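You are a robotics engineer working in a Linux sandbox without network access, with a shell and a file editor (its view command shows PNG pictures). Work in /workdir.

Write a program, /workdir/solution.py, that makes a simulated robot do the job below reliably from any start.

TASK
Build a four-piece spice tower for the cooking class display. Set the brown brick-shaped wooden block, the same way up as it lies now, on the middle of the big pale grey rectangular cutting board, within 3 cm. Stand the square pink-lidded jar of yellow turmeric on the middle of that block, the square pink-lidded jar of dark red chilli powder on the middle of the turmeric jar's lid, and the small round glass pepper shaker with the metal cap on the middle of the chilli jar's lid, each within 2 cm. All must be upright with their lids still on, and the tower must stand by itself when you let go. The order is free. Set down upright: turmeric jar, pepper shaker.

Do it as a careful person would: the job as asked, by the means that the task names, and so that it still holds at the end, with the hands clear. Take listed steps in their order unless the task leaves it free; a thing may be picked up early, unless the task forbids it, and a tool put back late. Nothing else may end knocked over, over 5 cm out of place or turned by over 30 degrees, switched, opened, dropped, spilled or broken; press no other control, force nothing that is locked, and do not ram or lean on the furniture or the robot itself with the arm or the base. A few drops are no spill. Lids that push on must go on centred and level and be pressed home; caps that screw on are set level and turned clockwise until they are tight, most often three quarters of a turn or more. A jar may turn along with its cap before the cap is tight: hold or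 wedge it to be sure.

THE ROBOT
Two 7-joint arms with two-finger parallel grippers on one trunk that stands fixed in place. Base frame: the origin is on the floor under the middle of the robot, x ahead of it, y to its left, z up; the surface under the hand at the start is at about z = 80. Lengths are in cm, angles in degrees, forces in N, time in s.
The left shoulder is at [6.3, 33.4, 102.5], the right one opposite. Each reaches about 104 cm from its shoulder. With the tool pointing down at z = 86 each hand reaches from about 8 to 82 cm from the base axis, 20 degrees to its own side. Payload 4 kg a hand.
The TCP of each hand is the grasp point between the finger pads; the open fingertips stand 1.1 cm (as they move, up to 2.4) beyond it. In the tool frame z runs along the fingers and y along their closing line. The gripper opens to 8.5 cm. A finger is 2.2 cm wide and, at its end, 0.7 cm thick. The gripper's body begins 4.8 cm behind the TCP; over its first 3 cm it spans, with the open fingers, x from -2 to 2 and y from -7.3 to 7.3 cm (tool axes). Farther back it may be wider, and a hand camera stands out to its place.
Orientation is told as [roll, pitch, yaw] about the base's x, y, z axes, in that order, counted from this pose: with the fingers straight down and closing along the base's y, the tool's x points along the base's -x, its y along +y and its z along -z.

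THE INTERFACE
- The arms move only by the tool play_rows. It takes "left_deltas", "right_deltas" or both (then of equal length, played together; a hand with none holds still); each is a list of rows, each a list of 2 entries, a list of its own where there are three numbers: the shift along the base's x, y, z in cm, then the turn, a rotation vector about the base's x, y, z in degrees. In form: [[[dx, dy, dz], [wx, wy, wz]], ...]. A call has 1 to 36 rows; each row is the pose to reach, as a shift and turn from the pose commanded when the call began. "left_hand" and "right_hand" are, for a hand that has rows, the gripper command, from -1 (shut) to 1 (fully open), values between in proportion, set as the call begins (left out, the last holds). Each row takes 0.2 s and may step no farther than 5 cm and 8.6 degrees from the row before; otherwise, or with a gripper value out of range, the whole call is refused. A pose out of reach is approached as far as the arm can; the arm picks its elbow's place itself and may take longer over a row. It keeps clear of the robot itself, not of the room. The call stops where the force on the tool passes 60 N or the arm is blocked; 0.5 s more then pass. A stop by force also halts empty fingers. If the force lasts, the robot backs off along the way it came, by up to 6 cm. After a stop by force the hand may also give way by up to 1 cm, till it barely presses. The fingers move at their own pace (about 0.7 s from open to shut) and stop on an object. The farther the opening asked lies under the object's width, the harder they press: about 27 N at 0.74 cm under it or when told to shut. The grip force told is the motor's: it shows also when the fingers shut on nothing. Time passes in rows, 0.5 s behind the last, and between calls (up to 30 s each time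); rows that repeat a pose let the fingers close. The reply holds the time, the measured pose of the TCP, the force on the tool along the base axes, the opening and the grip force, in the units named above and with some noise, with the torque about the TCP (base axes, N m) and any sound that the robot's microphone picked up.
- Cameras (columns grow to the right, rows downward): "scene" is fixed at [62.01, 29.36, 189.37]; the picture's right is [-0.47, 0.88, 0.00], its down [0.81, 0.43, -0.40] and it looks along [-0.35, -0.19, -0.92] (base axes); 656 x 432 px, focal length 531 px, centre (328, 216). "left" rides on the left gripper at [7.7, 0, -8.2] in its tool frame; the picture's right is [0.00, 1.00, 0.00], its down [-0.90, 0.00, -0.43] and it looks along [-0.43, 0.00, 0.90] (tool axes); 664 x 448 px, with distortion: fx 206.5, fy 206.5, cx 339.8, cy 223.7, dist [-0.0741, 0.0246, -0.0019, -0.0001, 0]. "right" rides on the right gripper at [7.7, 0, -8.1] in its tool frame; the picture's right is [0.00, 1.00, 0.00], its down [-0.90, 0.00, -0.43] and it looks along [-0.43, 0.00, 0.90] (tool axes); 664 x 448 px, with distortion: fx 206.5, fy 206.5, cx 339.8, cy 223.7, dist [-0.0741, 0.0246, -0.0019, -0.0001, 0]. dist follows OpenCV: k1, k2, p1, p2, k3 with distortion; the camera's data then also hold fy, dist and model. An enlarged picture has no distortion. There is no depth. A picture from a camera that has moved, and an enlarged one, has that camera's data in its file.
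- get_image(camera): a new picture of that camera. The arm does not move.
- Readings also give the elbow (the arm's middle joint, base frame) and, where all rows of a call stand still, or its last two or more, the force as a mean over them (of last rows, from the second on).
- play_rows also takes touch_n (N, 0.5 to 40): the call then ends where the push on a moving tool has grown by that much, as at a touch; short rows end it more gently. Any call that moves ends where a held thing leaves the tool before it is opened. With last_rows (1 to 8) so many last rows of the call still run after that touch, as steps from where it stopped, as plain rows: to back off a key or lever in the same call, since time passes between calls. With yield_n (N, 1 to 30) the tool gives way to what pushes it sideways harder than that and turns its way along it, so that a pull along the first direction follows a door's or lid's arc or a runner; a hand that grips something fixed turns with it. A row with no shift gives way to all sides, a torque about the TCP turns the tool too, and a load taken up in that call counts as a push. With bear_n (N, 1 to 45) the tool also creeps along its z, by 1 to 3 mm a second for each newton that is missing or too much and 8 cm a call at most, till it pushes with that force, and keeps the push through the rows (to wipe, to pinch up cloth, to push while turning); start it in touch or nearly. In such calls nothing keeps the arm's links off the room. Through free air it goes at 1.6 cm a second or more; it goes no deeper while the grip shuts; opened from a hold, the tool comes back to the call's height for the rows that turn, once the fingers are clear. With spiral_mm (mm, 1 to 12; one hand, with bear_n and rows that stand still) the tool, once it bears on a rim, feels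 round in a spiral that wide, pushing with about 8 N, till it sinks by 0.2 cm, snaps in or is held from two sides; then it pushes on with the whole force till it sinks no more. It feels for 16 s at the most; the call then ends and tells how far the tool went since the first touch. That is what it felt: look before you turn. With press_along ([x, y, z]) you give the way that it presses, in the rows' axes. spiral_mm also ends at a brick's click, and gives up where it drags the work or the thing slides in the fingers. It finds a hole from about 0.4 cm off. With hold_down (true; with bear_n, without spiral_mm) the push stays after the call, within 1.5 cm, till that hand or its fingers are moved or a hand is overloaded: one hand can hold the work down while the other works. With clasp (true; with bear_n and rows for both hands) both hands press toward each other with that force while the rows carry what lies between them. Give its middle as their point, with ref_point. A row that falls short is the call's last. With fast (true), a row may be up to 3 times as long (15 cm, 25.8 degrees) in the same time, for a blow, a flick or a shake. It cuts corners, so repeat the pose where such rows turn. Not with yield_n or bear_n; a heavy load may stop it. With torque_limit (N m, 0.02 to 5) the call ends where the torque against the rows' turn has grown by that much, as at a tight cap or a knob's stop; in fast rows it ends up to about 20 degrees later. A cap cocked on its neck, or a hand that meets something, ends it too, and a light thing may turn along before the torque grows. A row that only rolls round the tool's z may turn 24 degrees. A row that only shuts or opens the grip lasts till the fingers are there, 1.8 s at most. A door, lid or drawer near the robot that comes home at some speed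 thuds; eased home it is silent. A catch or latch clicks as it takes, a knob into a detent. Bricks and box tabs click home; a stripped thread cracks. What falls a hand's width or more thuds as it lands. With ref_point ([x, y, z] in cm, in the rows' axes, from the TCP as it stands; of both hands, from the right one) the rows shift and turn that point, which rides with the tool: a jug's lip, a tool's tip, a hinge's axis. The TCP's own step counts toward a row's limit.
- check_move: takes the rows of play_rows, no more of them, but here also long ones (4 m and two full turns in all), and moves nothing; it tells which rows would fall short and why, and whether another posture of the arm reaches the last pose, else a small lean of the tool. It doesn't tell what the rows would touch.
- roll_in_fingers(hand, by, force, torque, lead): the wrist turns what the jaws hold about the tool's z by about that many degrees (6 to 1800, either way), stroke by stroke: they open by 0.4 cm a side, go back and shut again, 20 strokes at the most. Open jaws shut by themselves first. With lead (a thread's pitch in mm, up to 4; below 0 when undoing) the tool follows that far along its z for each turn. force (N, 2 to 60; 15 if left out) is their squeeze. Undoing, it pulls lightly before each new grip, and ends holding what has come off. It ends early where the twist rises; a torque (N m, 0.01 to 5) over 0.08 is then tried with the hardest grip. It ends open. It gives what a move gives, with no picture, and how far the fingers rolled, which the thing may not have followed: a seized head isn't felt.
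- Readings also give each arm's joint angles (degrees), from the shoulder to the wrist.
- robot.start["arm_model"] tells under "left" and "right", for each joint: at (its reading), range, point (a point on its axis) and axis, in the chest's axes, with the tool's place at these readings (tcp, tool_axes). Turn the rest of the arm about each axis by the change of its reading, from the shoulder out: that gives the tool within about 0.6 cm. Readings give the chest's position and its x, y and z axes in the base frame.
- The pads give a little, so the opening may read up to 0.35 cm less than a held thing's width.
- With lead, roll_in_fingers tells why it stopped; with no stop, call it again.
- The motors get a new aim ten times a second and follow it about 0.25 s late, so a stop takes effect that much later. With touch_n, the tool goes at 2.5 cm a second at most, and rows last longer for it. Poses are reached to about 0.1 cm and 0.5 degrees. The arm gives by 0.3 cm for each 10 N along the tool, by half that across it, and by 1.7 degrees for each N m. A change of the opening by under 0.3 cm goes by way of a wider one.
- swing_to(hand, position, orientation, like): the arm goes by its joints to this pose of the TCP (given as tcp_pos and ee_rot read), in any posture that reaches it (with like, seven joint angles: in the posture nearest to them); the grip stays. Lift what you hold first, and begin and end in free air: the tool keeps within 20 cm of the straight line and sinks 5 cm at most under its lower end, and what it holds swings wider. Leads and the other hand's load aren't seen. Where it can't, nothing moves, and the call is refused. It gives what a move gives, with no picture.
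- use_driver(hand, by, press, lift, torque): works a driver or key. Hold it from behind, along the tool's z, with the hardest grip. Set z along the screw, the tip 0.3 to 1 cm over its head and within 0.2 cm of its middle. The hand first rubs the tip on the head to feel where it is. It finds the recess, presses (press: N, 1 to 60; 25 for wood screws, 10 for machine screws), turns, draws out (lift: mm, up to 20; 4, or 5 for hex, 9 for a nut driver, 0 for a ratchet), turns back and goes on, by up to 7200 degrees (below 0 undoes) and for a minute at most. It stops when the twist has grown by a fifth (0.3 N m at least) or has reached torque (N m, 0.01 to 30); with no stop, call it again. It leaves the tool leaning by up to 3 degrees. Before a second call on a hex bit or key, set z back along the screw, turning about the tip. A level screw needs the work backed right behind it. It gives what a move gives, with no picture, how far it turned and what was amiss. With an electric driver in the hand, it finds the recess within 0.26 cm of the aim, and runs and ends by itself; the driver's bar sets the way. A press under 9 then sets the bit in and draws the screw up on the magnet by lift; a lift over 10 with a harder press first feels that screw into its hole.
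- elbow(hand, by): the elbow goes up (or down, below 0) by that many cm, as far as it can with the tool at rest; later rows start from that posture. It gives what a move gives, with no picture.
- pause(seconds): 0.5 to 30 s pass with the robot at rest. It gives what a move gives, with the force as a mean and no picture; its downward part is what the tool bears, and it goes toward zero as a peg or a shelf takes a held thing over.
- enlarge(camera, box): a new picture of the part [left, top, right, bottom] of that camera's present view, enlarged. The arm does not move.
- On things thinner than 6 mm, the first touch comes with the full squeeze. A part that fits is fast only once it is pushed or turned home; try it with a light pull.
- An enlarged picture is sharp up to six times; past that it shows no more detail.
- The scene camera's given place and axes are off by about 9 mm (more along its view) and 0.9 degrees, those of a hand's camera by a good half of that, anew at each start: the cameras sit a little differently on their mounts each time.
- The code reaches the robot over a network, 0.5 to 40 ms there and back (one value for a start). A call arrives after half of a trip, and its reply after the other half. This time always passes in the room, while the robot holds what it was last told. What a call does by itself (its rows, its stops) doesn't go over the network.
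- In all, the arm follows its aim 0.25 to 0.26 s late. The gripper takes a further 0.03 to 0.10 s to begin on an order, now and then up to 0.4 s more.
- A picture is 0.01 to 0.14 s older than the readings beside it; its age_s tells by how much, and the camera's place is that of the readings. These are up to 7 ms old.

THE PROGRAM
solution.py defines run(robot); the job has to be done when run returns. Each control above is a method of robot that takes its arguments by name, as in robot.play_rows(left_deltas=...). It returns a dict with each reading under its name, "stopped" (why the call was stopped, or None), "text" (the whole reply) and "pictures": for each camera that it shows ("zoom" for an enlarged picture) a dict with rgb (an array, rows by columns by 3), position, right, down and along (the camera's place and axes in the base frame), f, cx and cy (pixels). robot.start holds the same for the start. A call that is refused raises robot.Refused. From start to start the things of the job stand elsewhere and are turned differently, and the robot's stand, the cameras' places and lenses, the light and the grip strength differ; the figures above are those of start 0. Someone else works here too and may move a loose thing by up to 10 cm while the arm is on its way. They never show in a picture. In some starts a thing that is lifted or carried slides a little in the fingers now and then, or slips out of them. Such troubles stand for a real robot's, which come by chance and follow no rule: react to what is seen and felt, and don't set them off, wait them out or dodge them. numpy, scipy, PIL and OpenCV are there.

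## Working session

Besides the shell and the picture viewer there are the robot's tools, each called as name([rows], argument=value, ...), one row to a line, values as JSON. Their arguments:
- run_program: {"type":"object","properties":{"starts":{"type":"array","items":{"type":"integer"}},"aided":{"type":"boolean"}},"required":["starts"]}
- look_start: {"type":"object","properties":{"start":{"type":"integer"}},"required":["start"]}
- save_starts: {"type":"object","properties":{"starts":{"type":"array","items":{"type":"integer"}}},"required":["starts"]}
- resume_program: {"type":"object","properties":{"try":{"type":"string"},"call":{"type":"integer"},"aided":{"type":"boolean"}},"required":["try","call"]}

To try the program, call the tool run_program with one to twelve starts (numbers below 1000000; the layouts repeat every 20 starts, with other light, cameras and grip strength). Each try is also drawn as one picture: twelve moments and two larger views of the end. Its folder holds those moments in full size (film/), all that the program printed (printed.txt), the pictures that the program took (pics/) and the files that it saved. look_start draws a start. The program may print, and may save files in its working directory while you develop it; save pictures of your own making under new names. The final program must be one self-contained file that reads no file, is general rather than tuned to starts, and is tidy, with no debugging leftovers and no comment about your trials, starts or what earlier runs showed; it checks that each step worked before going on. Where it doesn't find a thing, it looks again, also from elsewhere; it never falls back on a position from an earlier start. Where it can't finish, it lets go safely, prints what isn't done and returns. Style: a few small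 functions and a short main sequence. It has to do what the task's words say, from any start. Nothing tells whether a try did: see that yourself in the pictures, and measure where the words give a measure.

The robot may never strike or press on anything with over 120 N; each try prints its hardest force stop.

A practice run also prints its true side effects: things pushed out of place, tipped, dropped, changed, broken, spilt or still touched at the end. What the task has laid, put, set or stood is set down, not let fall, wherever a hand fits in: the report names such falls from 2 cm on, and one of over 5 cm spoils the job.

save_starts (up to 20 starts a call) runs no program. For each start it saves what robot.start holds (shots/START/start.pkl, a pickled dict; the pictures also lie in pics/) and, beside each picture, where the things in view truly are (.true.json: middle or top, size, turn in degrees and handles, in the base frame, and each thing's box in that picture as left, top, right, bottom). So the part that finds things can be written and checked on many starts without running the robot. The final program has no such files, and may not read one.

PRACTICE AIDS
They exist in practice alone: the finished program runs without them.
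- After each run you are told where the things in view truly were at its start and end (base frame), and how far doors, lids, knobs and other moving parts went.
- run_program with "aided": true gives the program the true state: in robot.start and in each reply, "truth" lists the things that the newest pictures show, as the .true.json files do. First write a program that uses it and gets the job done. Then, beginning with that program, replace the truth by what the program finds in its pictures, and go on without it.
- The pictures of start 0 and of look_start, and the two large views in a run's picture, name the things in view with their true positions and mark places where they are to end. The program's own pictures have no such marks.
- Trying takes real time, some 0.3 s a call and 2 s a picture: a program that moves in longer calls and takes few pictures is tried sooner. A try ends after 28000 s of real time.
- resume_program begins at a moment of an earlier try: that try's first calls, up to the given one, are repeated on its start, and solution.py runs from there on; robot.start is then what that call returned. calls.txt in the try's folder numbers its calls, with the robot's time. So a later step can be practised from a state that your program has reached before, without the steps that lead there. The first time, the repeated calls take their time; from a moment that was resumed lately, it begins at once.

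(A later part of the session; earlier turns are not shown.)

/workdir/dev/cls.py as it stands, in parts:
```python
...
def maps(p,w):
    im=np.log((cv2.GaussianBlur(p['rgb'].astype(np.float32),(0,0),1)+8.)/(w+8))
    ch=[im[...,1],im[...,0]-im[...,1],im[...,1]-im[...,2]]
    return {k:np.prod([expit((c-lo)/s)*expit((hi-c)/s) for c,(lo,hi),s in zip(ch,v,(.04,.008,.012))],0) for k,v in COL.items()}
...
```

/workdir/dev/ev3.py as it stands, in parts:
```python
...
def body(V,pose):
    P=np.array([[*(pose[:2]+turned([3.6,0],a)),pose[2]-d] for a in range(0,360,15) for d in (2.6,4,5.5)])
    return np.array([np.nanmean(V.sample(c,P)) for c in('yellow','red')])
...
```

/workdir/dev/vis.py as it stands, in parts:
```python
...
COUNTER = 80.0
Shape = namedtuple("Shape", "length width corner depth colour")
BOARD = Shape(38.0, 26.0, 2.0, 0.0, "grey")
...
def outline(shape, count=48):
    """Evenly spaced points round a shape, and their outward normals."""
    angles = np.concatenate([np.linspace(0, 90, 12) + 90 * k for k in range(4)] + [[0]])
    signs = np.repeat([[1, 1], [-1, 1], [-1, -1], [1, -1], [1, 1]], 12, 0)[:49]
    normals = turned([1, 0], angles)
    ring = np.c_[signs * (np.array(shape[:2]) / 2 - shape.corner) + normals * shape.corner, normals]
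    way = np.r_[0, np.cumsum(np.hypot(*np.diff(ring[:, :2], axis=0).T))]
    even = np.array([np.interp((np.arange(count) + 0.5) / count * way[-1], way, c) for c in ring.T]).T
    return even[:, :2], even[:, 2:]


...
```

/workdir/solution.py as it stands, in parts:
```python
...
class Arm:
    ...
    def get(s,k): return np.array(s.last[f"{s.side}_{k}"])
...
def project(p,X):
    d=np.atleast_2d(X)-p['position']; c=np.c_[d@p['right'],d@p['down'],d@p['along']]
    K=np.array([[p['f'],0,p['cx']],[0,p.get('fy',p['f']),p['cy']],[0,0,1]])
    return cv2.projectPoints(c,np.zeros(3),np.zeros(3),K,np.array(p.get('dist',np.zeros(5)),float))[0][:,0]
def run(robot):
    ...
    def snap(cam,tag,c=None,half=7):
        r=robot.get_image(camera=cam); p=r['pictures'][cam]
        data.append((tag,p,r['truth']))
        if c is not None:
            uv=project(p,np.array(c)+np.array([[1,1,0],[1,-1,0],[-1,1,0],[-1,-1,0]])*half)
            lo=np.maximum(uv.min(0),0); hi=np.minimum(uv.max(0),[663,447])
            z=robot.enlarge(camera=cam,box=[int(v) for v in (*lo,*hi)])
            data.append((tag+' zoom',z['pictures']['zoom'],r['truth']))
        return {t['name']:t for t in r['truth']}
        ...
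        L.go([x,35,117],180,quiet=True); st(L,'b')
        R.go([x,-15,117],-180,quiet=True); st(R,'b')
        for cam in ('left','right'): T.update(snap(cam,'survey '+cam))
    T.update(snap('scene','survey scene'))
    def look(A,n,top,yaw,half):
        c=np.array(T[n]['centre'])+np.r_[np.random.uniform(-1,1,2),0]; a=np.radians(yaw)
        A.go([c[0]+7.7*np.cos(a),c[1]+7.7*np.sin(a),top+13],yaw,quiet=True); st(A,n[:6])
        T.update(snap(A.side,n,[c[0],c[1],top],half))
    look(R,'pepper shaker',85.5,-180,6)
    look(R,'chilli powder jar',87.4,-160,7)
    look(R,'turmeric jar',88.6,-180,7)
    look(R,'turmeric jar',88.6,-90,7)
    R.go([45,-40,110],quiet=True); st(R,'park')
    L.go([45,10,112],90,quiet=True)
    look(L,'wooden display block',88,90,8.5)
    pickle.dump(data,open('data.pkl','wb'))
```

View /workdir/dev/b.png

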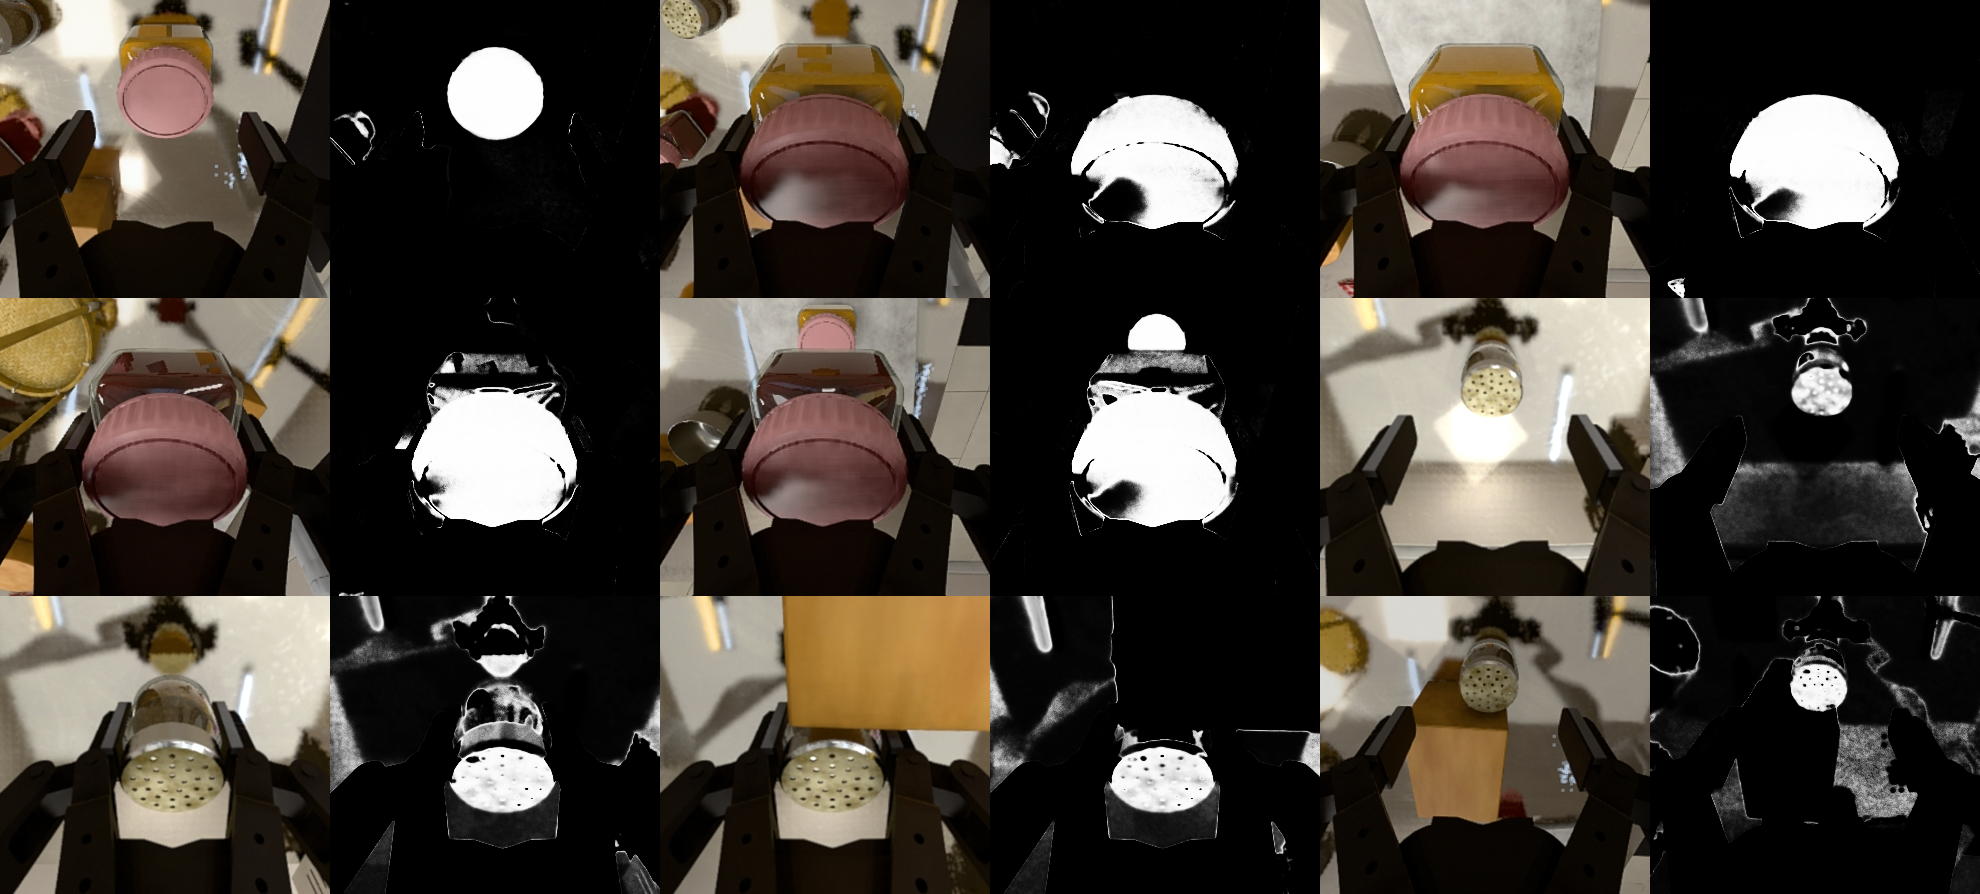

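```bash
cd /workdir && cat > main.py <<'E'
"""Build a tower of wooden block, turmeric jar, chilli jar and pepper shaker on the cutting board.

Lengths are in cm, angles in degrees. The pose of a thing is (x, y, z of its top, yaw);
the pose of a hand is (x, y, z of its TCP, yaw), with the fingers down.
"""
from collections import namedtuple

import cv2
import numpy as np
from numpy.linalg import norm
from scipy.ndimage import map_coordinates
from scipy.spatial.transform import Rotation
from scipy.special import expit

# A rounded rectangle; depth is how far down its sides have the colour of its top.
Shape = namedtuple("Shape", "length width corner depth colour", defaults=(0.0, None))
# face: what is seen from above; body: the footprint; grip: TCP depth under the top;
# symmetry: turn between equal grasps; slack: how far off the middle it may stand.
Thing = namedtuple("Thing", "name face body height grip symmetry slack filling", defaults=(None,) * 4)

SLAB, BRICK = Shape(38.0, 26.0, 2.0, 0.0, "grey"), Shape(12.0, 7.0, 0.2, 0.0, "wood")
LID, JAR = Shape(6.62, 6.62, 3.31, 1.7, "pink"), Shape(7.3, 7.3, 1.0)
BOARD = Thing("cutting board", SLAB, SLAB, 1.1)
BLOCK = Thing("wooden block", BRICK, BRICK, 8.0, 2.7, 180, 1.8)
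TURMERIC = Thing("turmeric jar", LID, JAR, 8.6, 3.5, 90, 1.2, "yellow")
CHILLI = Thing("chilli jar", LID, JAR, 7.4, 3.5, 90, 1.2, "red")
SHAKER = Thing("pepper shaker", Shape(4.1, 4.1, 2.05, 0.0, "brass"), Shape(4.8, 4.8, 2.4), 5.5, 2.6, 15, 1.2)
TOWER = [BOARD, BLOCK, TURMERIC, CHILLI, SHAKER]
BELOW = dict(zip(TOWER[1:], TOWER))

COUNTER = 80.0
LEVEL = dict(zip(TOWER, COUNTER + np.cumsum([thing.height for thing in TOWER])))
CLEAR = 2.0  # a carried thing passes this far above what is under it
CAMERA_OUT, CAMERA_UP = 7.7, 8.2
# Outermost points of the open hand: along its yaw, along its closing line, above the TCP.
HAND = np.array([(x, y * side, z) for side in (-1, 1) for x, y, z in (
    (1.1, 5.0, -2.0), (-1.1, 5.0, -2.0), (1.4, 6.3, 1.5), (-1.4, 6.3, 1.5), (2.0, 7.3, 3.5), (-2.0, 7.3, 3.5),
    (2.0, 2.0, 4.5), (-2.0, 2.0, 4.5), (4.5, 2.0, 7.5), (-6.0, 2.5, 5.8), (-10.2, 2.5, 5.8))])
# Ranges of log green, log red/green and log green/blue, measured against the counter.
COLOURS = {
    "pink": ((-1.7, 0.5), (0.13, 0.75), (-0.25, 0.08)),
    "wood": ((-0.55, 0.2), (0.15, 0.36), (0.28, 0.95)),
    "yellow": ((-1.5, 0.3), (0.13, 0.5), (0.85, 3.0)),
    "red": ((-2.7, -0.75), (0.22, 1.8), (-0.3, 0.3)),
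    "brass": ((-1.0, 0.3), (-0.05, 0.1), (0.09, 0.5)),
}


class Setback(Exception):
    """A step did not work: look again and go on from what is found."""


# ---------------------------------------------------------------- geometry

def turned(points, yaw):
    """Plan points (..., 2) turned by yaw."""
    c, s = np.cos(np.radians(yaw)), np.sin(np.radians(yaw))
    x, y = np.moveaxis(np.asarray(points, float), -1, 0)
    return np.stack([c * x - s * y, s * x + c * y], -1)


def wrapped(angle):
    return (angle + 180) % 360 - 180


def excess(value, limit):
    return np.maximum(value - limit, 0)


def grid(*axes):
    return np.stack(np.meshgrid(*axes), -1).reshape(-1, len(axes)).astype(float)


def apart(first, second):
    return norm(first[..., :2] - second[..., :2], axis=-1)


def outline(shape, count=48):
    """Evenly spaced points round a shape, and their outward normals."""
    angles = np.concatenate([np.linspace(0, 90, 12) + 90 * k for k in range(4)] + [[0]])
    signs = np.repeat([[1, 1], [-1, 1], [-1, -1], [1, -1], [1, 1]], 12, 0)[:49]
    normals = turned([1, 0], angles)
    ring = np.c_[signs * (np.array(shape[:2]) / 2 - shape.corner) + normals * shape.corner, normals]
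    way = np.r_[0, np.cumsum(norm(np.diff(ring[:, :2], axis=0), axis=1))]
    even = np.array([np.interp((np.arange(count) + 0.5) / count * way[-1], way, column) for column in ring.T]).T
    return even[:, :2], even[:, 2:]


def distance(points, shape, pose):
    """Plan distance from points to a shape, negative inside it."""
    out = abs(turned(points[..., :2] - pose[:2], -pose[3])) - np.array(shape[:2]) / 2 + shape.corner
    return norm(np.maximum(out, 0), axis=-1) + np.minimum(out.max(-1), 0) - shape.corner


# ------------------------------------------------------------------ vision

def counter_colour(rgb):
    pixels = rgb.reshape(-1, 3).astype(float)
    low, high = pixels.min(1), pixels.max(1)
    return np.median(pixels[(low > 70) & (high < 245) & (low > 0.6 * high)], 0)


class View:
    """One picture, in which outlines of known size are fitted to patches of colour."""

    def __init__(self, picture, white, shift):
        self.picture, self.eye = picture, picture["position"] + shift
        smooth = cv2.GaussianBlur(picture["rgb"], (0, 0), 0.7)
        red, green, blue = np.log((smooth + 8.0) / (white + 8.0)).astype(np.float32).transpose(2, 0, 1)
        tones = (green, red - green, green - blue)
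        self.maps = {name: np.prod([expit((tone - low) / soft) * expit((high - tone) / soft)
                                    for tone, (low, high), soft in zip(tones, ranges, (0.06, 0.015, 0.025))], 0)
                     for name, ranges in COLOURS.items()}
        self.maps["grey"] = expit((blue - red + 0.3 * green - 0.08) / 0.03)

    def sample(self, colour, points):
        """How much of a colour shows at points in the base frame (NaN out of view)."""
        p = self.picture
        x, y, z = np.moveaxis((points - self.eye) @ np.array([p["right"], p["down"], p["along"]]).T, -1, 0)
        x, y = x / np.maximum(z, 0.1), y / np.maximum(z, 0.1)
        k1, k2, p1, p2, k3 = p.get("dist", np.zeros(5))
        r2 = x * x + y * y
        gain = 1 + r2 * (k1 + r2 * (k2 + r2 * k3)) + 2 * (p1 * y + p2 * x)
        pixels = (y * gain + p1 * r2) * p.get("fy", p["f"]) + p["cy"], (x * gain + p2 * r2) * p["f"] + p["cx"]
        return map_coordinates(self.maps[colour], pixels, order=1, cval=np.nan)

    def match(self, shape, poses, band):
        """For each pose, the colour just inside the outline less that just outside: 1 at best."""
        points, normals = (turned(part, poses[:, 3:]) for part in outline(shape))
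        points = points + poses[:, None, :2]
        z = poses[:, 2:3] - shape.depth * (((self.eye[:2] - points) * normals).sum(-1) > 0)
        inner, outer = (self.sample(shape.colour, np.dstack([points + side * normals, z])) for side in (-band, band))
        return np.nan_to_num(inner - outer).mean(1)

    def fit(self, shape, poses, step, free_height=False):
        """Refine the best of some poses; gives the pose and its score."""
        turn = 0 if shape.corner * 2 == shape.width else 115 / shape.length
        nudges = np.unique(grid(*[(-1, 0, 1)] * 4) * (1, 1, 2 * free_height, turn), axis=0)
        while step > 0.04:
            for _ in range(4):
                best = poses[sum(self.match(shape, poses, max(step, 0.15) * k) for k in (0.5, 1)).argmax()]
                poses = best + nudges * step / 2
            step /= 2
        return best, self.match(shape, best[None], 0.04 * shape.width + 0.15)[0]

    def sightings(self, thing, places):
        """The likeliest (pose, score) pairs of a thing whose top may be at any of the places."""
        shape, found = thing.face, []
        step = spacing(thing)
        places = places[self.sample(shape.colour, places) > 0.3]
        yaws = [0] if shape.corner * 2 == shape.width else np.arange(0, 180, 130 * step / shape.length)
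        poses = np.c_[np.repeat(places, len(yaws), 0), np.tile(yaws, len(places))]
        scores = np.concatenate([self.match(shape, part, step) for part in np.array_split(poses, len(poses) // 4000 + 1)])
        while len(found) < 4 and scores.max(initial=0) > 0.22:
            seed = poses[scores.argmax()]
            found.append(self.fit(shape, seed[None], step))
            scores[(apart(poses, seed) < 0.7 * shape.width) & (abs(poses[:, 2] - seed[2]) < 2)] = 0
        if thing.filling:
            found = [(self.jar_pose(pose, thing.filling), score) for pose, score in found
                     if self.filling(pose) == thing.filling]
        return found

    def ring(self, colour, lid, depth):
        """The colour round a jar's shoulder, in steps of 4 degrees."""
        points = lid[:2] + turned([3.8, 0], np.arange(0, 360, 4))
        return np.nan_to_num(self.sample(colour, np.c_[points, np.full(90, lid[2] - depth)]))

    def filling(self, lid):
        return max(("yellow", "red"), key=lambda colour: sum(self.ring(colour, lid, d).sum() for d in (2.6, 4, 5.5)))

    def jar_pose(self, lid, colour):
        """Adds the yaw that the four corners beside the round lid show."""
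        return np.r_[lid[:3], -np.degrees(np.angle(np.fft.fft(self.ring(colour, lid, 2.6))[4])) / 4 - 45]


def spacing(thing):
    """The grid on which a thing is searched for."""
    return np.clip(thing.face.width / 7, 0.7, 2.0)


# -------------------------------------------------------------------- arms

class Arm:
    def __init__(self, robot, side):
        self.robot, self.side, self.sign = robot, side, 1 if side == "left" else -1
        self.shoulder = np.array([6.3, 33.4 * self.sign])
        self.white, self.mount_error, self.load = None, None, None
        self.pose = np.zeros(4)
        self.note(robot.start, False)

    def note(self, reply, as_aimed):
        """Takes the measured pose for the commanded one unless the hand went as aimed."""
        position, angles = (np.array(reply[f"{self.side}_{key}"]) for key in ("tcp_pos", "ee_rot"))
        self.width, self.lean = reply[f"{self.side}_width"], np.zeros(3)
        if as_aimed and norm(position - self.pose[:3]) < 0.6:
            return True
        self.pose = np.r_[position, self.pose[3] + wrapped(angles[2] - self.pose[3])]
        self.lean = Rotation.from_euler("xyz", angles * (1, 1, 0), True).as_rotvec(True)
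        self.lean[:2] = turned(self.lean[:2], angles[2])
        return False

    def move(self, goal, pace=4.0, **options):
        """Goes straight to a pose; False if a touch, a lost load or the reach ended it early."""
        while True:
            way = goal - self.pose
            count = int(max(norm(way[:3]) / pace, (abs(way[3]) + norm(self.lean)) / 8)) + 1
            shares = np.arange(1, min(count, 20) + 1) / count
            turns = (Rotation.from_rotvec(np.outer(shares, [0, 0, way[3]]), True)
                     * Rotation.from_rotvec(np.outer(shares / shares[-1], -self.lean), True)).as_rotvec(True)
            rows = np.stack([np.outer(shares, way[:3]), turns], 1).tolist()
            reply = self.robot.play_rows(**{f"{self.side}_deltas": rows}, **options)
            self.pose = self.pose + way * shares[-1]
            if not self.note(reply, not reply["stopped"]):
                return False
            if count <= 20:
                return True

    def go(self, goal, **options):
        if not self.move(goal, **options):
            raise Setback(f"the {self.side} hand was held up or lost its load")

    def at_height(self, z):
        return np.r_[self.pose[:2], z, self.pose[3]]

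    def grip(self, opening):
        self.move(self.pose, **{f"{self.side}_hand": opening})

    def unfold(self):
        """Into an upright posture, from which the wrist can turn far either way."""
        self.move(self.at_height(max(self.pose[2], 116)))
        self.pose[3] = 90 * self.sign
        self.note(self.robot.swing_to(hand=self.side, position=[48, 33 * self.sign, 117],
                                      orientation=[0, 0, 90 * self.sign], like=[0, 15, 0, 67, 0, 98, 90]), False)

    def easiest(self, poses, cost=0.0):
        """Of some hand poses, the one with the least cost and strain, its yaw within the wrist's range."""
        out = poses[:, :2] - self.shoulder
        reach = norm(out, axis=1)
        middle = np.degrees(np.arctan2(out[:, 1], out[:, 0])) + 180 * self.sign
        twist = wrapped(poses[:, 3] - middle)
        poses = np.c_[poses[:, :3], middle + twist]
        strain = (3 * excess(np.hypot(reach, poses[:, 2] - 72.5), 66) + 0.3 * excess(31, reach)
                  + excess(abs(twist), 115) + (abs(twist) + abs(poses[:, 3] - self.pose[3])) / 90)
        return poses[(strain + cost).argmin()]

    def view(self):
        picture = self.robot.get_image(camera=self.side)["pictures"][self.side]
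        if self.white is None:
            self.white = counter_colour(picture["rgb"])
        error = np.zeros(3) if self.mount_error is None else self.mount_error
        return View(picture, self.white, -np.r_[turned(error[:2], self.pose[3]), error[2]])


# ------------------------------------------------- where things are, and room

class Layout(dict):
    """The last known pose of each thing."""

    def places(self, thing, points):
        """Where a thing's top may be over these plan points: standing free, or in the tower."""
        if thing is BOARD or BOARD not in self:
            return np.c_[points, np.full(len(points), COUNTER + thing.height)]
        on_board = distance(points, SLAB, self[BOARD]) < 0
        free = np.c_[points, COUNTER + thing.height + BOARD.height * on_board]
        stacked = np.c_[points[on_board], np.full(on_board.sum(), LEVEL[thing])]
        return free if thing is BLOCK else np.r_[free, stacked]

    def is_stacked(self, thing):
        return thing in self and abs(self[thing][2] - LEVEL[thing]) < 0.5

    def to_do(self):
        """The things from the lowest one on that is not in its place."""
        for level, thing in enumerate(TOWER):
            if not self.is_stacked(thing) or level and apart(self[thing], self[BELOW[thing]]) > thing.slack:
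                return TOWER[level:]
        return []

    def gaps(self, hands, parts, thing):
        """For each other thing, how far these parts of the hand pass from it at each hand pose."""
        points = hands[..., None, :2] + turned(parts[:, :2], hands[..., None, 3])
        z = hands[..., None, 2] + parts[:, 2]
        return {other: np.where(z < pose[2] + 0.7, distance(points, other.body, pose), 99).min(-1)
                for other, pose in self.items() if other is not thing}

    def room(self, hands, parts, thing):
        return np.min(list(self.gaps(hands, parts, thing).values()), 0)

    def grasps(self, thing):
        yaws = self[thing][3] + np.arange(0, 360, thing.symmetry)
        return np.c_[np.tile(self[thing][:3] - (0, 0, thing.grip), (len(yaws), 1)), yaws]

    def blocker(self, thing):
        """The thing that has to go first, because it stands on this one or leaves no room for the fingers."""
        loose = [other for other in self.to_do() if other in self and other is not thing]
        for other in reversed(loose):
            if apart(self[other], self[thing]) < 5 and self[other][2] > self[thing][2] + 3:
                return other
        grasps = self.grasps(thing)
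        gaps = self.gaps(grasps, HAND, thing)
        best = self.room(grasps, HAND, thing).argmax()
        return min((other for other in loose if gaps[other][best] < 1.0), key=lambda o: gaps[o][best], default=None)

    def ceiling(self, start, end):
        """The TCP height at which an empty hand clears everything near its way."""
        way = np.linspace(start, end, 20)
        return max([COUNTER] + [pose[2] for pose in self.values() if apart(way, pose).min() < 17]) + 5

    def free_spot(self, thing, arms):
        """A clear place on the counter, off the board, that both arms reach."""
        spots = grid(np.arange(36, 57), np.arange(-30, 31))
        cost = 0.1 * apart(spots, np.array([45, 0])) + sum(excess(apart(spots, arm.shoulder), 58) * 2 for arm in arms)
        for other, pose in self.items():
            if other is not thing:
                cost += 2 * excess(8 if other is BOARD else 12, distance(spots, other.body, pose))
        return spots[cost.argmin()]

    def route(self, arm, end, lift):
        """Three level hand poses that carry the load to the end, low and round other things if there is room."""
        thing, start = arm.load, arm.pose
        hang = thing.height - thing.grip
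        low = LEVEL[BOARD] + CLEAR + hang + lift
        parts = np.r_[HAND, np.c_[outline(thing.body, 16)[0], np.full(16, -hang - lift)]]
        xs = np.arange(min(start[0], end[0], 34), max(start[0], end[0], 56) + 1, 3)
        ys = np.arange(min(start[1], end[1]) - 12, max(start[1], end[1]) + 12, 3)
        vias = grid(xs, ys, [low], np.linspace(start[3], end[3], 3))
        vias = vias[apart(vias, arm.shoulder) < max(62, apart(start, arm.shoulder))]
        high = [np.r_[(start[:2] + end[:2]) / 2, z, (start[3] + end[3]) / 2] for z in (low + 8, max(start[2], low))]
        routes = np.stack(np.broadcast_arrays(start, np.r_[vias, high], end), 1)
        routes[..., 2] = routes[:, 1:2, 2]
        cost = 5 * (routes[:, 0, 2] - low)
        for first, last in ((routes[:, 0], routes[:, 1]), (routes[:, 1], routes[:, 2])):
            room = self.room(np.linspace(first, last, 16), parts, thing)
            length = apart(first, last) + abs(last[:, 3] - first[:, 3]) / 20
            cost += length * (1 + (excess(3, room) ** 2).mean(0) / 4) + 200 * excess(0.4, room.min(0))
        return routes[cost.argmin()]


# ----------------------------------------------------------------- the job

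class Job:
    def __init__(self, robot):
        self.robot, self.layout, self.bad_grasps = robot, Layout(), []
        self.arms = [Arm(robot, "left"), Arm(robot, "right")]

    def nearest_arm(self, thing):
        return min(self.arms, key=lambda arm: apart(self.layout[thing], arm.shoulder))

    def travel(self, arm, goal):
        """Takes an empty hand up, over everything and down to a pose."""
        z = self.layout.ceiling(arm.pose, goal)
        for pose in (arm.at_height(max(z, arm.pose[2])), np.r_[goal[:2], max(z, goal[2]), goal[3]], goal):
            if norm(pose - arm.pose) > 0.3:
                arm.go(pose)

    def park(self, arm):
        self.travel(arm, np.array([42, 48 * arm.sign, 122, 180 * arm.sign]))

    def view_from(self, arm, eye, yaws=np.arange(0, 360, 15)):
        """A picture with the hand's camera at this point."""
        z = max(eye[2] - CAMERA_UP, self.layout.ceiling(eye, eye))
        self.travel(arm, arm.easiest(np.c_[eye[:2] + turned([CAMERA_OUT, 0], yaws), np.full(len(yaws), z), yaws]))
        return arm.view()

    def survey(self):
        """Finds all things afresh, from more and more viewpoints while one is missing."""
        views = []
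        if BOARD in self.layout:
            builder = self.nearest_arm(BOARD)
            views.append(self.view_from(builder, np.r_[self.layout[BOARD][:2], 125]))
        for turn, (x, y) in enumerate(((49, 24), (59, 24), (45, 45), (63, 38), (42, 18))):
            views += [self.view_from(arm, np.array([x, y * arm.sign, 125]), np.array([180])) for arm in self.arms]
            if turn and self.recognise(views):
                return

    def recognise(self, views):
        """Updates the layout from these views; True if every thing is accounted for."""
        found, old = Layout(), self.layout
        for thing in TOWER:
            places = found.places(thing, grid(*(np.arange(*ends, spacing(thing)) for ends in ((15, 80), (-60, 65)))))
            seen = [sighting for view in views for sighting in view.sightings(thing, places)]
            votes = [score + sum(s * s for p, s in seen if norm(p[:3] - pose[:3]) < 2.5) for pose, score in seen]
            if max(votes, default=0) > 0.8:
                pose = seen[np.argmax(votes)][0]
                found[thing] = old[thing] if thing in old and norm(old[thing][:3] - pose[:3]) < 1.2 else pose
        for thing in (SHAKER, CHILLI, TURMERIC):
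            if found.is_stacked(thing):
                hidden = BELOW[thing]
                stayed = old.is_stacked(hidden) and apart(old[hidden], found[thing]) < 4
                found[hidden] = old[hidden] if stayed else np.r_[found[thing][:2], LEVEL[hidden], found[thing][3]]
        self.layout = found
        return len(found) == len(TOWER)

    def find(self, view, thing):
        """The pose of a thing in a view, within 12 cm of where it was."""
        steps = np.arange(-12, 12.1, spacing(thing))
        seen = view.sightings(thing, self.layout.places(thing, self.layout[thing][:2] + grid(steps, steps)))
        pose, score = max(seen, key=lambda sighting: sighting[1], default=(None, 0))
        if score < (0.25 if thing is BOARD else 0.45):
            raise Setback(f"the {thing.name} is not where it was")
        return pose

    def look(self, arm, thing, **options):
        """Measures a thing from straight above, following it if it has been moved."""
        for _ in range(3):
            eye = self.layout[thing][:3] + (0, 0, max(21, 1.15 * thing.face.length))
            view = self.view_from(arm, eye, **options)
            self.layout[thing] = self.find(view, thing)
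            if apart(self.layout[thing], eye) < (4 if thing is BOARD else 1.8):
                return view
        raise Setback(f"the {thing.name} keeps moving")

    def calibrate(self, arm, thing):
        """Finds how the camera sits on the hand from two looks a quarter turn apart."""
        self.look(arm, thing)
        first, yaw = self.layout[thing], arm.pose[3]
        view = self.look(arm, thing, yaws=yaw + np.array([-90, 90]))
        second = self.layout[thing]
        swing = turned(np.eye(2), yaw) - turned(np.eye(2), arm.pose[3])
        error = np.r_[np.linalg.solve(swing.T, (first - second)[:2]),
                      view.fit(thing.face, second[None], 0.5, True)[0][2] - second[2]]
        if abs(error).max() > 2.5:
            raise Setback(f"the {thing.name} moved between two looks")
        arm.mount_error = error
        self.layout[thing] = second - np.r_[turned(error[:2], arm.pose[3]), 0, 0]

    def choose_grasp(self, arm, thing):
        """The grasp with room round the hand that does not swing it out over the back of the counter."""
        grasps = self.layout.grasps(thing)
        outermost = grasps[:, 0] + turned(HAND[:, :2], grasps[:, 3:])[..., 0].max(1)
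        cost = 10 * excess(2, self.layout.room(grasps, HAND, thing)) + 2 * excess(outermost, 65)
        for bad in self.bad_grasps:
            cost += 8 * ((apart(grasps, bad) < 2) & (abs(wrapped(grasps[:, 3] - bad[3])) < 40))
        return arm.easiest(grasps, cost)

    def pick(self, arm, thing):
        self.park(self.arms[arm is self.arms[0]])
        if arm.mount_error is None:
            self.calibrate(arm, thing)
        else:
            self.look(arm, thing)
        grasp = self.choose_grasp(arm, thing)
        self.travel(arm, grasp + (0, 0, thing.grip + 4.5, 0))
        if apart(self.find(arm.view(), thing), grasp) > 1.5:
            raise Setback(f"the {thing.name} has been moved")
        if not arm.move(grasp, pace=0.6, touch_n=5) and arm.pose[2] > grasp[2] + 0.7:
            self.bad_grasps.append(grasp)
            raise Setback(f"the fingers met something on the way down to the {thing.name}")
        arm.grip(-1)
        if not -0.9 < arm.width - thing.body.width < 0.4:
            arm.grip(1)
            raise Setback(f"the fingers did not close squarely on the {thing.name}")
        arm.load = thing
        arm.go(arm.pose + (0, 0, CLEAR, 0), pace=1)

    def carry(self, arm, end, lift=0.0):
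        """Carries the load slowly, ready to stop at any touch."""
        for pose in self.layout.route(arm, end, lift):
            if norm(pose - arm.pose) > 0.3:
                arm.go(pose, touch_n=4)

    def check_hold(self, arm, view, limit):
        """How far the middle of the load's top has slid from where it was gripped."""
        thing = arm.load
        slides = grid(np.arange(-4, 4.1, 0.5), np.arange(-4, 0.6, 0.5))
        nominal = arm.pose + (0, 0, thing.grip, 0)
        poses = nominal + np.c_[turned(slides * (1, 0), nominal[3]), slides[:, 1], np.zeros(len(slides))]
        pose, score = view.fit(thing.face, poses, 0.4, True)
        slide = np.r_[(pose - nominal)[:3], 0]
        if score < 0.3 or norm(slide) > limit:
            raise Setback(f"the {thing.name} has slid in the fingers")
        return slide

    def set_down(self, arm, floor):
        """Lowers the load until it stands, lets go and rises clear."""
        thing = arm.load
        if arm.move(arm.at_height(floor + thing.height - thing.grip - 1.5), pace=0.35, touch_n=3):
            raise Setback(f"there was nothing under the {thing.name}")
        arm.grip(1)
        arm.load = None
        self.layout[thing] = arm.at_height(floor + thing.height)
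        arm.go(arm.at_height(max(arm.pose[2], floor + thing.height) + 5), pace=1.5)

    def put_aside(self, arm, lift=0.0):
        spot = self.layout.free_spot(arm.load, self.arms)
        yaws = arm.pose[3] + np.arange(0, 360, 15)
        self.carry(arm, arm.easiest(np.c_[np.tile(np.r_[spot, COUNTER], (len(yaws), 1)), yaws]), lift)
        self.set_down(arm, COUNTER)

    def stack(self, arm):
        """Brings the load beside the tower, checks hold and tower, then lifts it over and sets it on."""
        thing, below = arm.load, BELOW[arm.load]
        base = self.layout[below]
        yaws = base[3] + np.arange(0, 360, 90)
        over = np.r_[base[:2], base[2] + CLEAR + thing.height - thing.grip]
        if thing is BLOCK:
            self.carry(arm, arm.easiest(np.c_[np.tile(over, (4, 1)), yaws]))
        else:
            gates = np.array([np.r_[over[:2] + turned([0, side], yaw), over[2], yaw] for yaw in yaws for side in (-14, 14)])
            gate = arm.easiest(gates, apart(gates, arm.pose) / 5)
            self.carry(arm, gate)
            slide = self.check_hold(arm, arm.view(), 1.6)
            arm.go(gate - (0, 0, min(slide[2], 0), 0))
            view = arm.view()
            slide = self.check_hold(arm, view, 2.6)
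            if norm((self.find(view, below) - base)[:3]) > 2:
                raise Setback(f"the {below.name} has been moved")
            arm.go(np.r_[over, gate[3]] - slide, pace=2.5)
        self.set_down(arm, base[2])

    def advance(self, thing):
        """One step toward having this thing in the tower: clear its way, hand it across or stack it."""
        if thing not in self.layout or BOARD not in self.layout:
            raise Setback(f"the {thing.name} is nowhere to be seen")
        builder, blocker = self.nearest_arm(BOARD), self.layout.blocker(thing)
        if blocker or apart(self.layout[thing], builder.shoulder) > 61:
            arm = self.nearest_arm(blocker or thing)
            self.pick(arm, blocker or thing)
            self.put_aside(arm)
        else:
            self.pick(builder, thing)
            self.stack(builder)
            self.look(builder, thing)
            if thing in (BLOCK, SHAKER):
                self.look(builder, BOARD)

    def let_go(self, arm):
        """Leaves the hand empty, open and clear; what it holds is set down, at a free spot if possible."""
        if arm.load and arm.width > 2:
            try:
                self.put_aside(arm, lift=2.5)
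            except (Setback, self.robot.Refused):
                if arm.load and arm.width > 2:
                    arm.move(arm.at_height(COUNTER + 1.5), pace=0.35, touch_n=3)
                    arm.grip(1)
        arm.load = None
        arm.move(arm.at_height(max(arm.pose[2], self.layout.ceiling(arm.pose, arm.pose))), pace=1.5)
        arm.grip(1)


def run(robot):
    job = Job(robot)
    for arm in job.arms:
        arm.unfold()
    setbacks, stale = 0, True
    for _ in range(30):
        try:
            if stale:
                job.survey()
                stale = False
            if not job.layout.to_do():
                break
            job.advance(job.layout.to_do()[0])
        except (Setback, robot.Refused) as reason:
            print(f"Setback: {reason}.")
            for arm in job.arms:
                job.let_go(arm)
            setbacks, stale = setbacks + 1, True
            if setbacks > 10:
                break
    for arm in job.arms:
        job.park(arm)
    missing = job.layout.to_do()
    print("Not in the tower: " + ", ".join(thing.name for thing in missing) if missing else "The tower stands.")
E
cat > dev/hook.py <<'E'


# ======================= development wrapper =======================
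import functools, traceback, time as _time
np.set_printoptions(suppress=True, precision=2, linewidth=220)
_log = None; _st = {'clock': 0, 'truth': {}}
def P(*a): print(f"{_st['clock']:6.1f}", *a, file=_log, flush=True)
_NAMES = {'cutting board': 'plastic board', 'wooden block': 'wooden display block', 'turmeric jar': 'turmeric jar lid', 'chilli jar': 'chilli powder jar lid', 'pepper shaker': 'shaker lid'}
def _true(thing):
    t = _st['truth'].get(_NAMES[thing.name])
    if thing is BOARD and 'board' in _st['truth']: t = _st['truth']['board']; return np.r_[t['top'], t['yaw']]
    return None if t is None else np.r_[t['centre'][:2], t['foot_top_z'][1], t['yaw']]
def _err(thing, pose):
    t = _true(thing)
    if t is None: return ''
    e = pose - t; s = thing.symmetry or 180; e[3] = (e[3] + s / 2) % s - s / 2
    return f"ERR {e} tilt {_st['truth'].get(_NAMES[thing.name], {}).get('tilt')}"
class _Robot:
    def __init__(s, r): s._r = r; s.start = r.start; s.Refused = r.Refused; s.n = 0
    def __getattr__(s, name):
        def call(**k):
            s.n += 1
            r = getattr(s._r, name)(**k)
            if 'clock' in r: _st['clock'] = r['clock']
            if name == 'get_image':
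                _st['truth'] = {t['name']: t for t in r.get('truth', [])}; P('   pic', s.n, k)
            elif 'clock' in r:
                side = k.get('hand') or ('left' if 'left_deltas' in k else 'right')
                P('   ', s.n, side[0], np.array(r[side + '_tcp_pos']), np.array(r[side + '_ee_rot']), 'F', np.array(r[side + '_wrist_force']), 'w', r[side + '_width'],
                  'q', np.round(r[side + '_joint angles']).astype(int), {a: b for a, b in k.items() if 'deltas' not in a and name == 'play_rows'}, (r['stopped'] or '')[:50], r.get('heard', ''))
            return r
        return call
def _short(a): return a.name if isinstance(a, Thing) else a.side if isinstance(a, Arm) else '' if isinstance(a, View) else a
def _wrap(cls, name, after=None):
    f = getattr(cls, name, None)
    if f is None: return
    def g(self, *a, **k):
        if not after: P(name.upper(), *[_short(x) for x in a])
        try: r = f(self, *a, **k)
        except Setback as e:
            if not getattr(e, 'told', 0): P('SETBACK', name, e); e.told = 1
            raise
        if after: after(self, r, *a)
        return r
    setattr(cls, name, g)
for _n in ('survey', 'pick', 'put_aside', 'stack', 'let_go', 'set_down', 'advance', 'look', 'stand_up'): _wrap(Job, _n)
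_wrap(Job, 'find', lambda s, r, v, t: P('  find', t.name, r, round(float(v.match(t.face, r[None], 0.04 * t.face.width + 0.15)[0]), 2), _err(t, r)))
_wrap(Job, 'recognise', lambda s, r, v: [P('  seen', t.name, p, _err(t, p)) for t, p in s.layout.items()])
_wrap(Job, 'calibrate', lambda s, r, a, t: P('  mount', a.side, a.mount_error, _err(t, s.layout[t])))
_wrap(Job, 'check_hold', lambda s, r, a, v, l: P('  hold', a.load.name, r, round(float(v.match(a.load.face, (a.pose + r + (0, 0, a.load.grip, 0))[None], 0.04 * a.load.face.width + 0.15)[0]), 2), _err(a.load, a.pose + r + (0, 0, a.load.grip, 0))))
_wrap(Layout, 'route', lambda s, r, *a: P('  route', *r))
_run = run
def run(robot):
    global _log
    _log = open('log.txt', 'w'); t0 = _time.process_time()
    try: _run(_Robot(robot))
    except Exception: P(traceback.format_exc()); print(traceback.format_exc()[-600:])
    P('END cpu', round(_time.process_time() - t0, 1))
E
cat > dev/build.sh <<'E'
cd /workdir && cat main.py dev/hook.py > solution.py && python -c "import solution" && wc -l main.py
E
sh dev/build.sh
```

```text
563 main.py
```

run_program(starts=[200,206], aided=true)

```text
start 200: the program ran to its end; ended at 730 s after 439 calls; force stops 0; side effects: none; picture: runs/007_start200/film.png
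truly, at the start (base frame, cm): wooden display block middle [35.4, -6.8, 84.0], turned 90.0 degrees; board top [39.9, 41.9, 81.1], turned 98.0 degrees; turmeric jar middle [35.0, -22.0, 84.1], turned 90.0 degrees; chilli powder jar middle [60.0, -6.5, 83.5], turned 110.0 degrees; turmeric jar lid middle [35.0, -22.0, 87.6], turned 90.0 degrees; pepper shaker middle [50.0, -26.0, 82.6], turned 90.0 degrees; chilli powder jar lid middle [60.0, -6.5, 86.4], turned 110.0 degrees; shaker lid middle [50.0, -26.0, 84.9], turned 90.0 degrees
truly, at the end (base frame, cm): wooden display block middle [40.6, 40.0, 85.1], turned -172.0 degrees; board top [39.9, 41.9, 81.1], turned 98.0 degrees; turmeric jar middle [41.3, 40.5, 93.2], turned 100.0 degrees; chilli powder jar middle [41.7, 40.9, 101.2], turned -170.0 degrees; turmeric jar lid middle [41.3, 40.5, 96.7], turned 100.0 degrees; pepper shaker middle [41.8, 40.9, 107.7], turned 165.0 degrees; chilli powder jar lid middle [41.7, 40.9, 104.1], turned -170.0 degrees; shaker lid middle [41.8, 40.9, 110.0], turned 165.0 degrees; plastic board middle [39.9, 41.9, 80.5], turned 98.0 degrees
Setback: the cutting board is not where it was.
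Setback: the cutting board keeps moving.
Setback: the cutting board keeps moving.
Setback: the turmeric jar is not where it was.
Setback: the pepper shaker has slid in the fingers.
Setback: the cutting board keeps moving.
The tower stands.

start 206: the program ran to its end; ended at 675 s after 385 calls; force stops 0; side effects: none; picture: runs/007_start206/film.png
truly, at the start (base frame, cm): wooden display block middle [31.6, -19.2, 84.0], turned 90.0 degrees; board top [36.0, 37.1, 81.1], turned -82.0 degrees; turmeric jar middle [40.0, -17.0, 84.1], turned 90.0 degrees; chilli powder jar middle [65.0, -1.5, 83.5], turned 110.0 degrees; turmeric jar lid middle [40.0, -17.0, 87.6], turned 90.0 degrees; pepper shaker middle [55.0, -21.0, 82.6], turned 90.0 degrees; chilli powder jar lid middle [65.0, -1.5, 86.4], turned 110.0 degrees; shaker lid middle [55.0, -21.0, 84.9], turned 90.0 degrees
truly, at the end (base frame, cm): wooden display block middle [36.5, 32.5, 85.1], turned 98.0 degrees; turmeric jar middle [44.9, 0.0, 84.1], turned 89.0 degrees; chilli powder jar middle [65.0, -1.5, 83.5], turned 110.0 degrees; turmeric jar lid middle [44.9, 0.0, 87.6], turned 89.0 degrees; pepper shaker middle [55.0, -21.0, 82.6], turned 90.0 degrees; chilli powder jar lid middle [65.0, -1.5, 86.4], turned 110.0 degrees; plastic board middle [36.0, 37.1, 80.5], turned -82.0 degrees
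Setback: the cutting board keeps moving.
Setback: the cutting board is nowhere to be seen.
Setback: the cutting board is nowhere to be seen.
Setback: the cutting board is nowhere to be seen.
Setback: the cutting board is nowhere to be seen.
Setback: the cutting board is nowhere to be seen.
Setback: the cutting board is nowhere to be seen.
Setback: the cutting board keeps moving.
Setback: the cutting board keeps moving.
Setback: the cutting board is not where it was.
Setback: the cutting board keeps moving.
Not in the tower: wooden block, turmeric jar, chilli jar, pepper shaker
```

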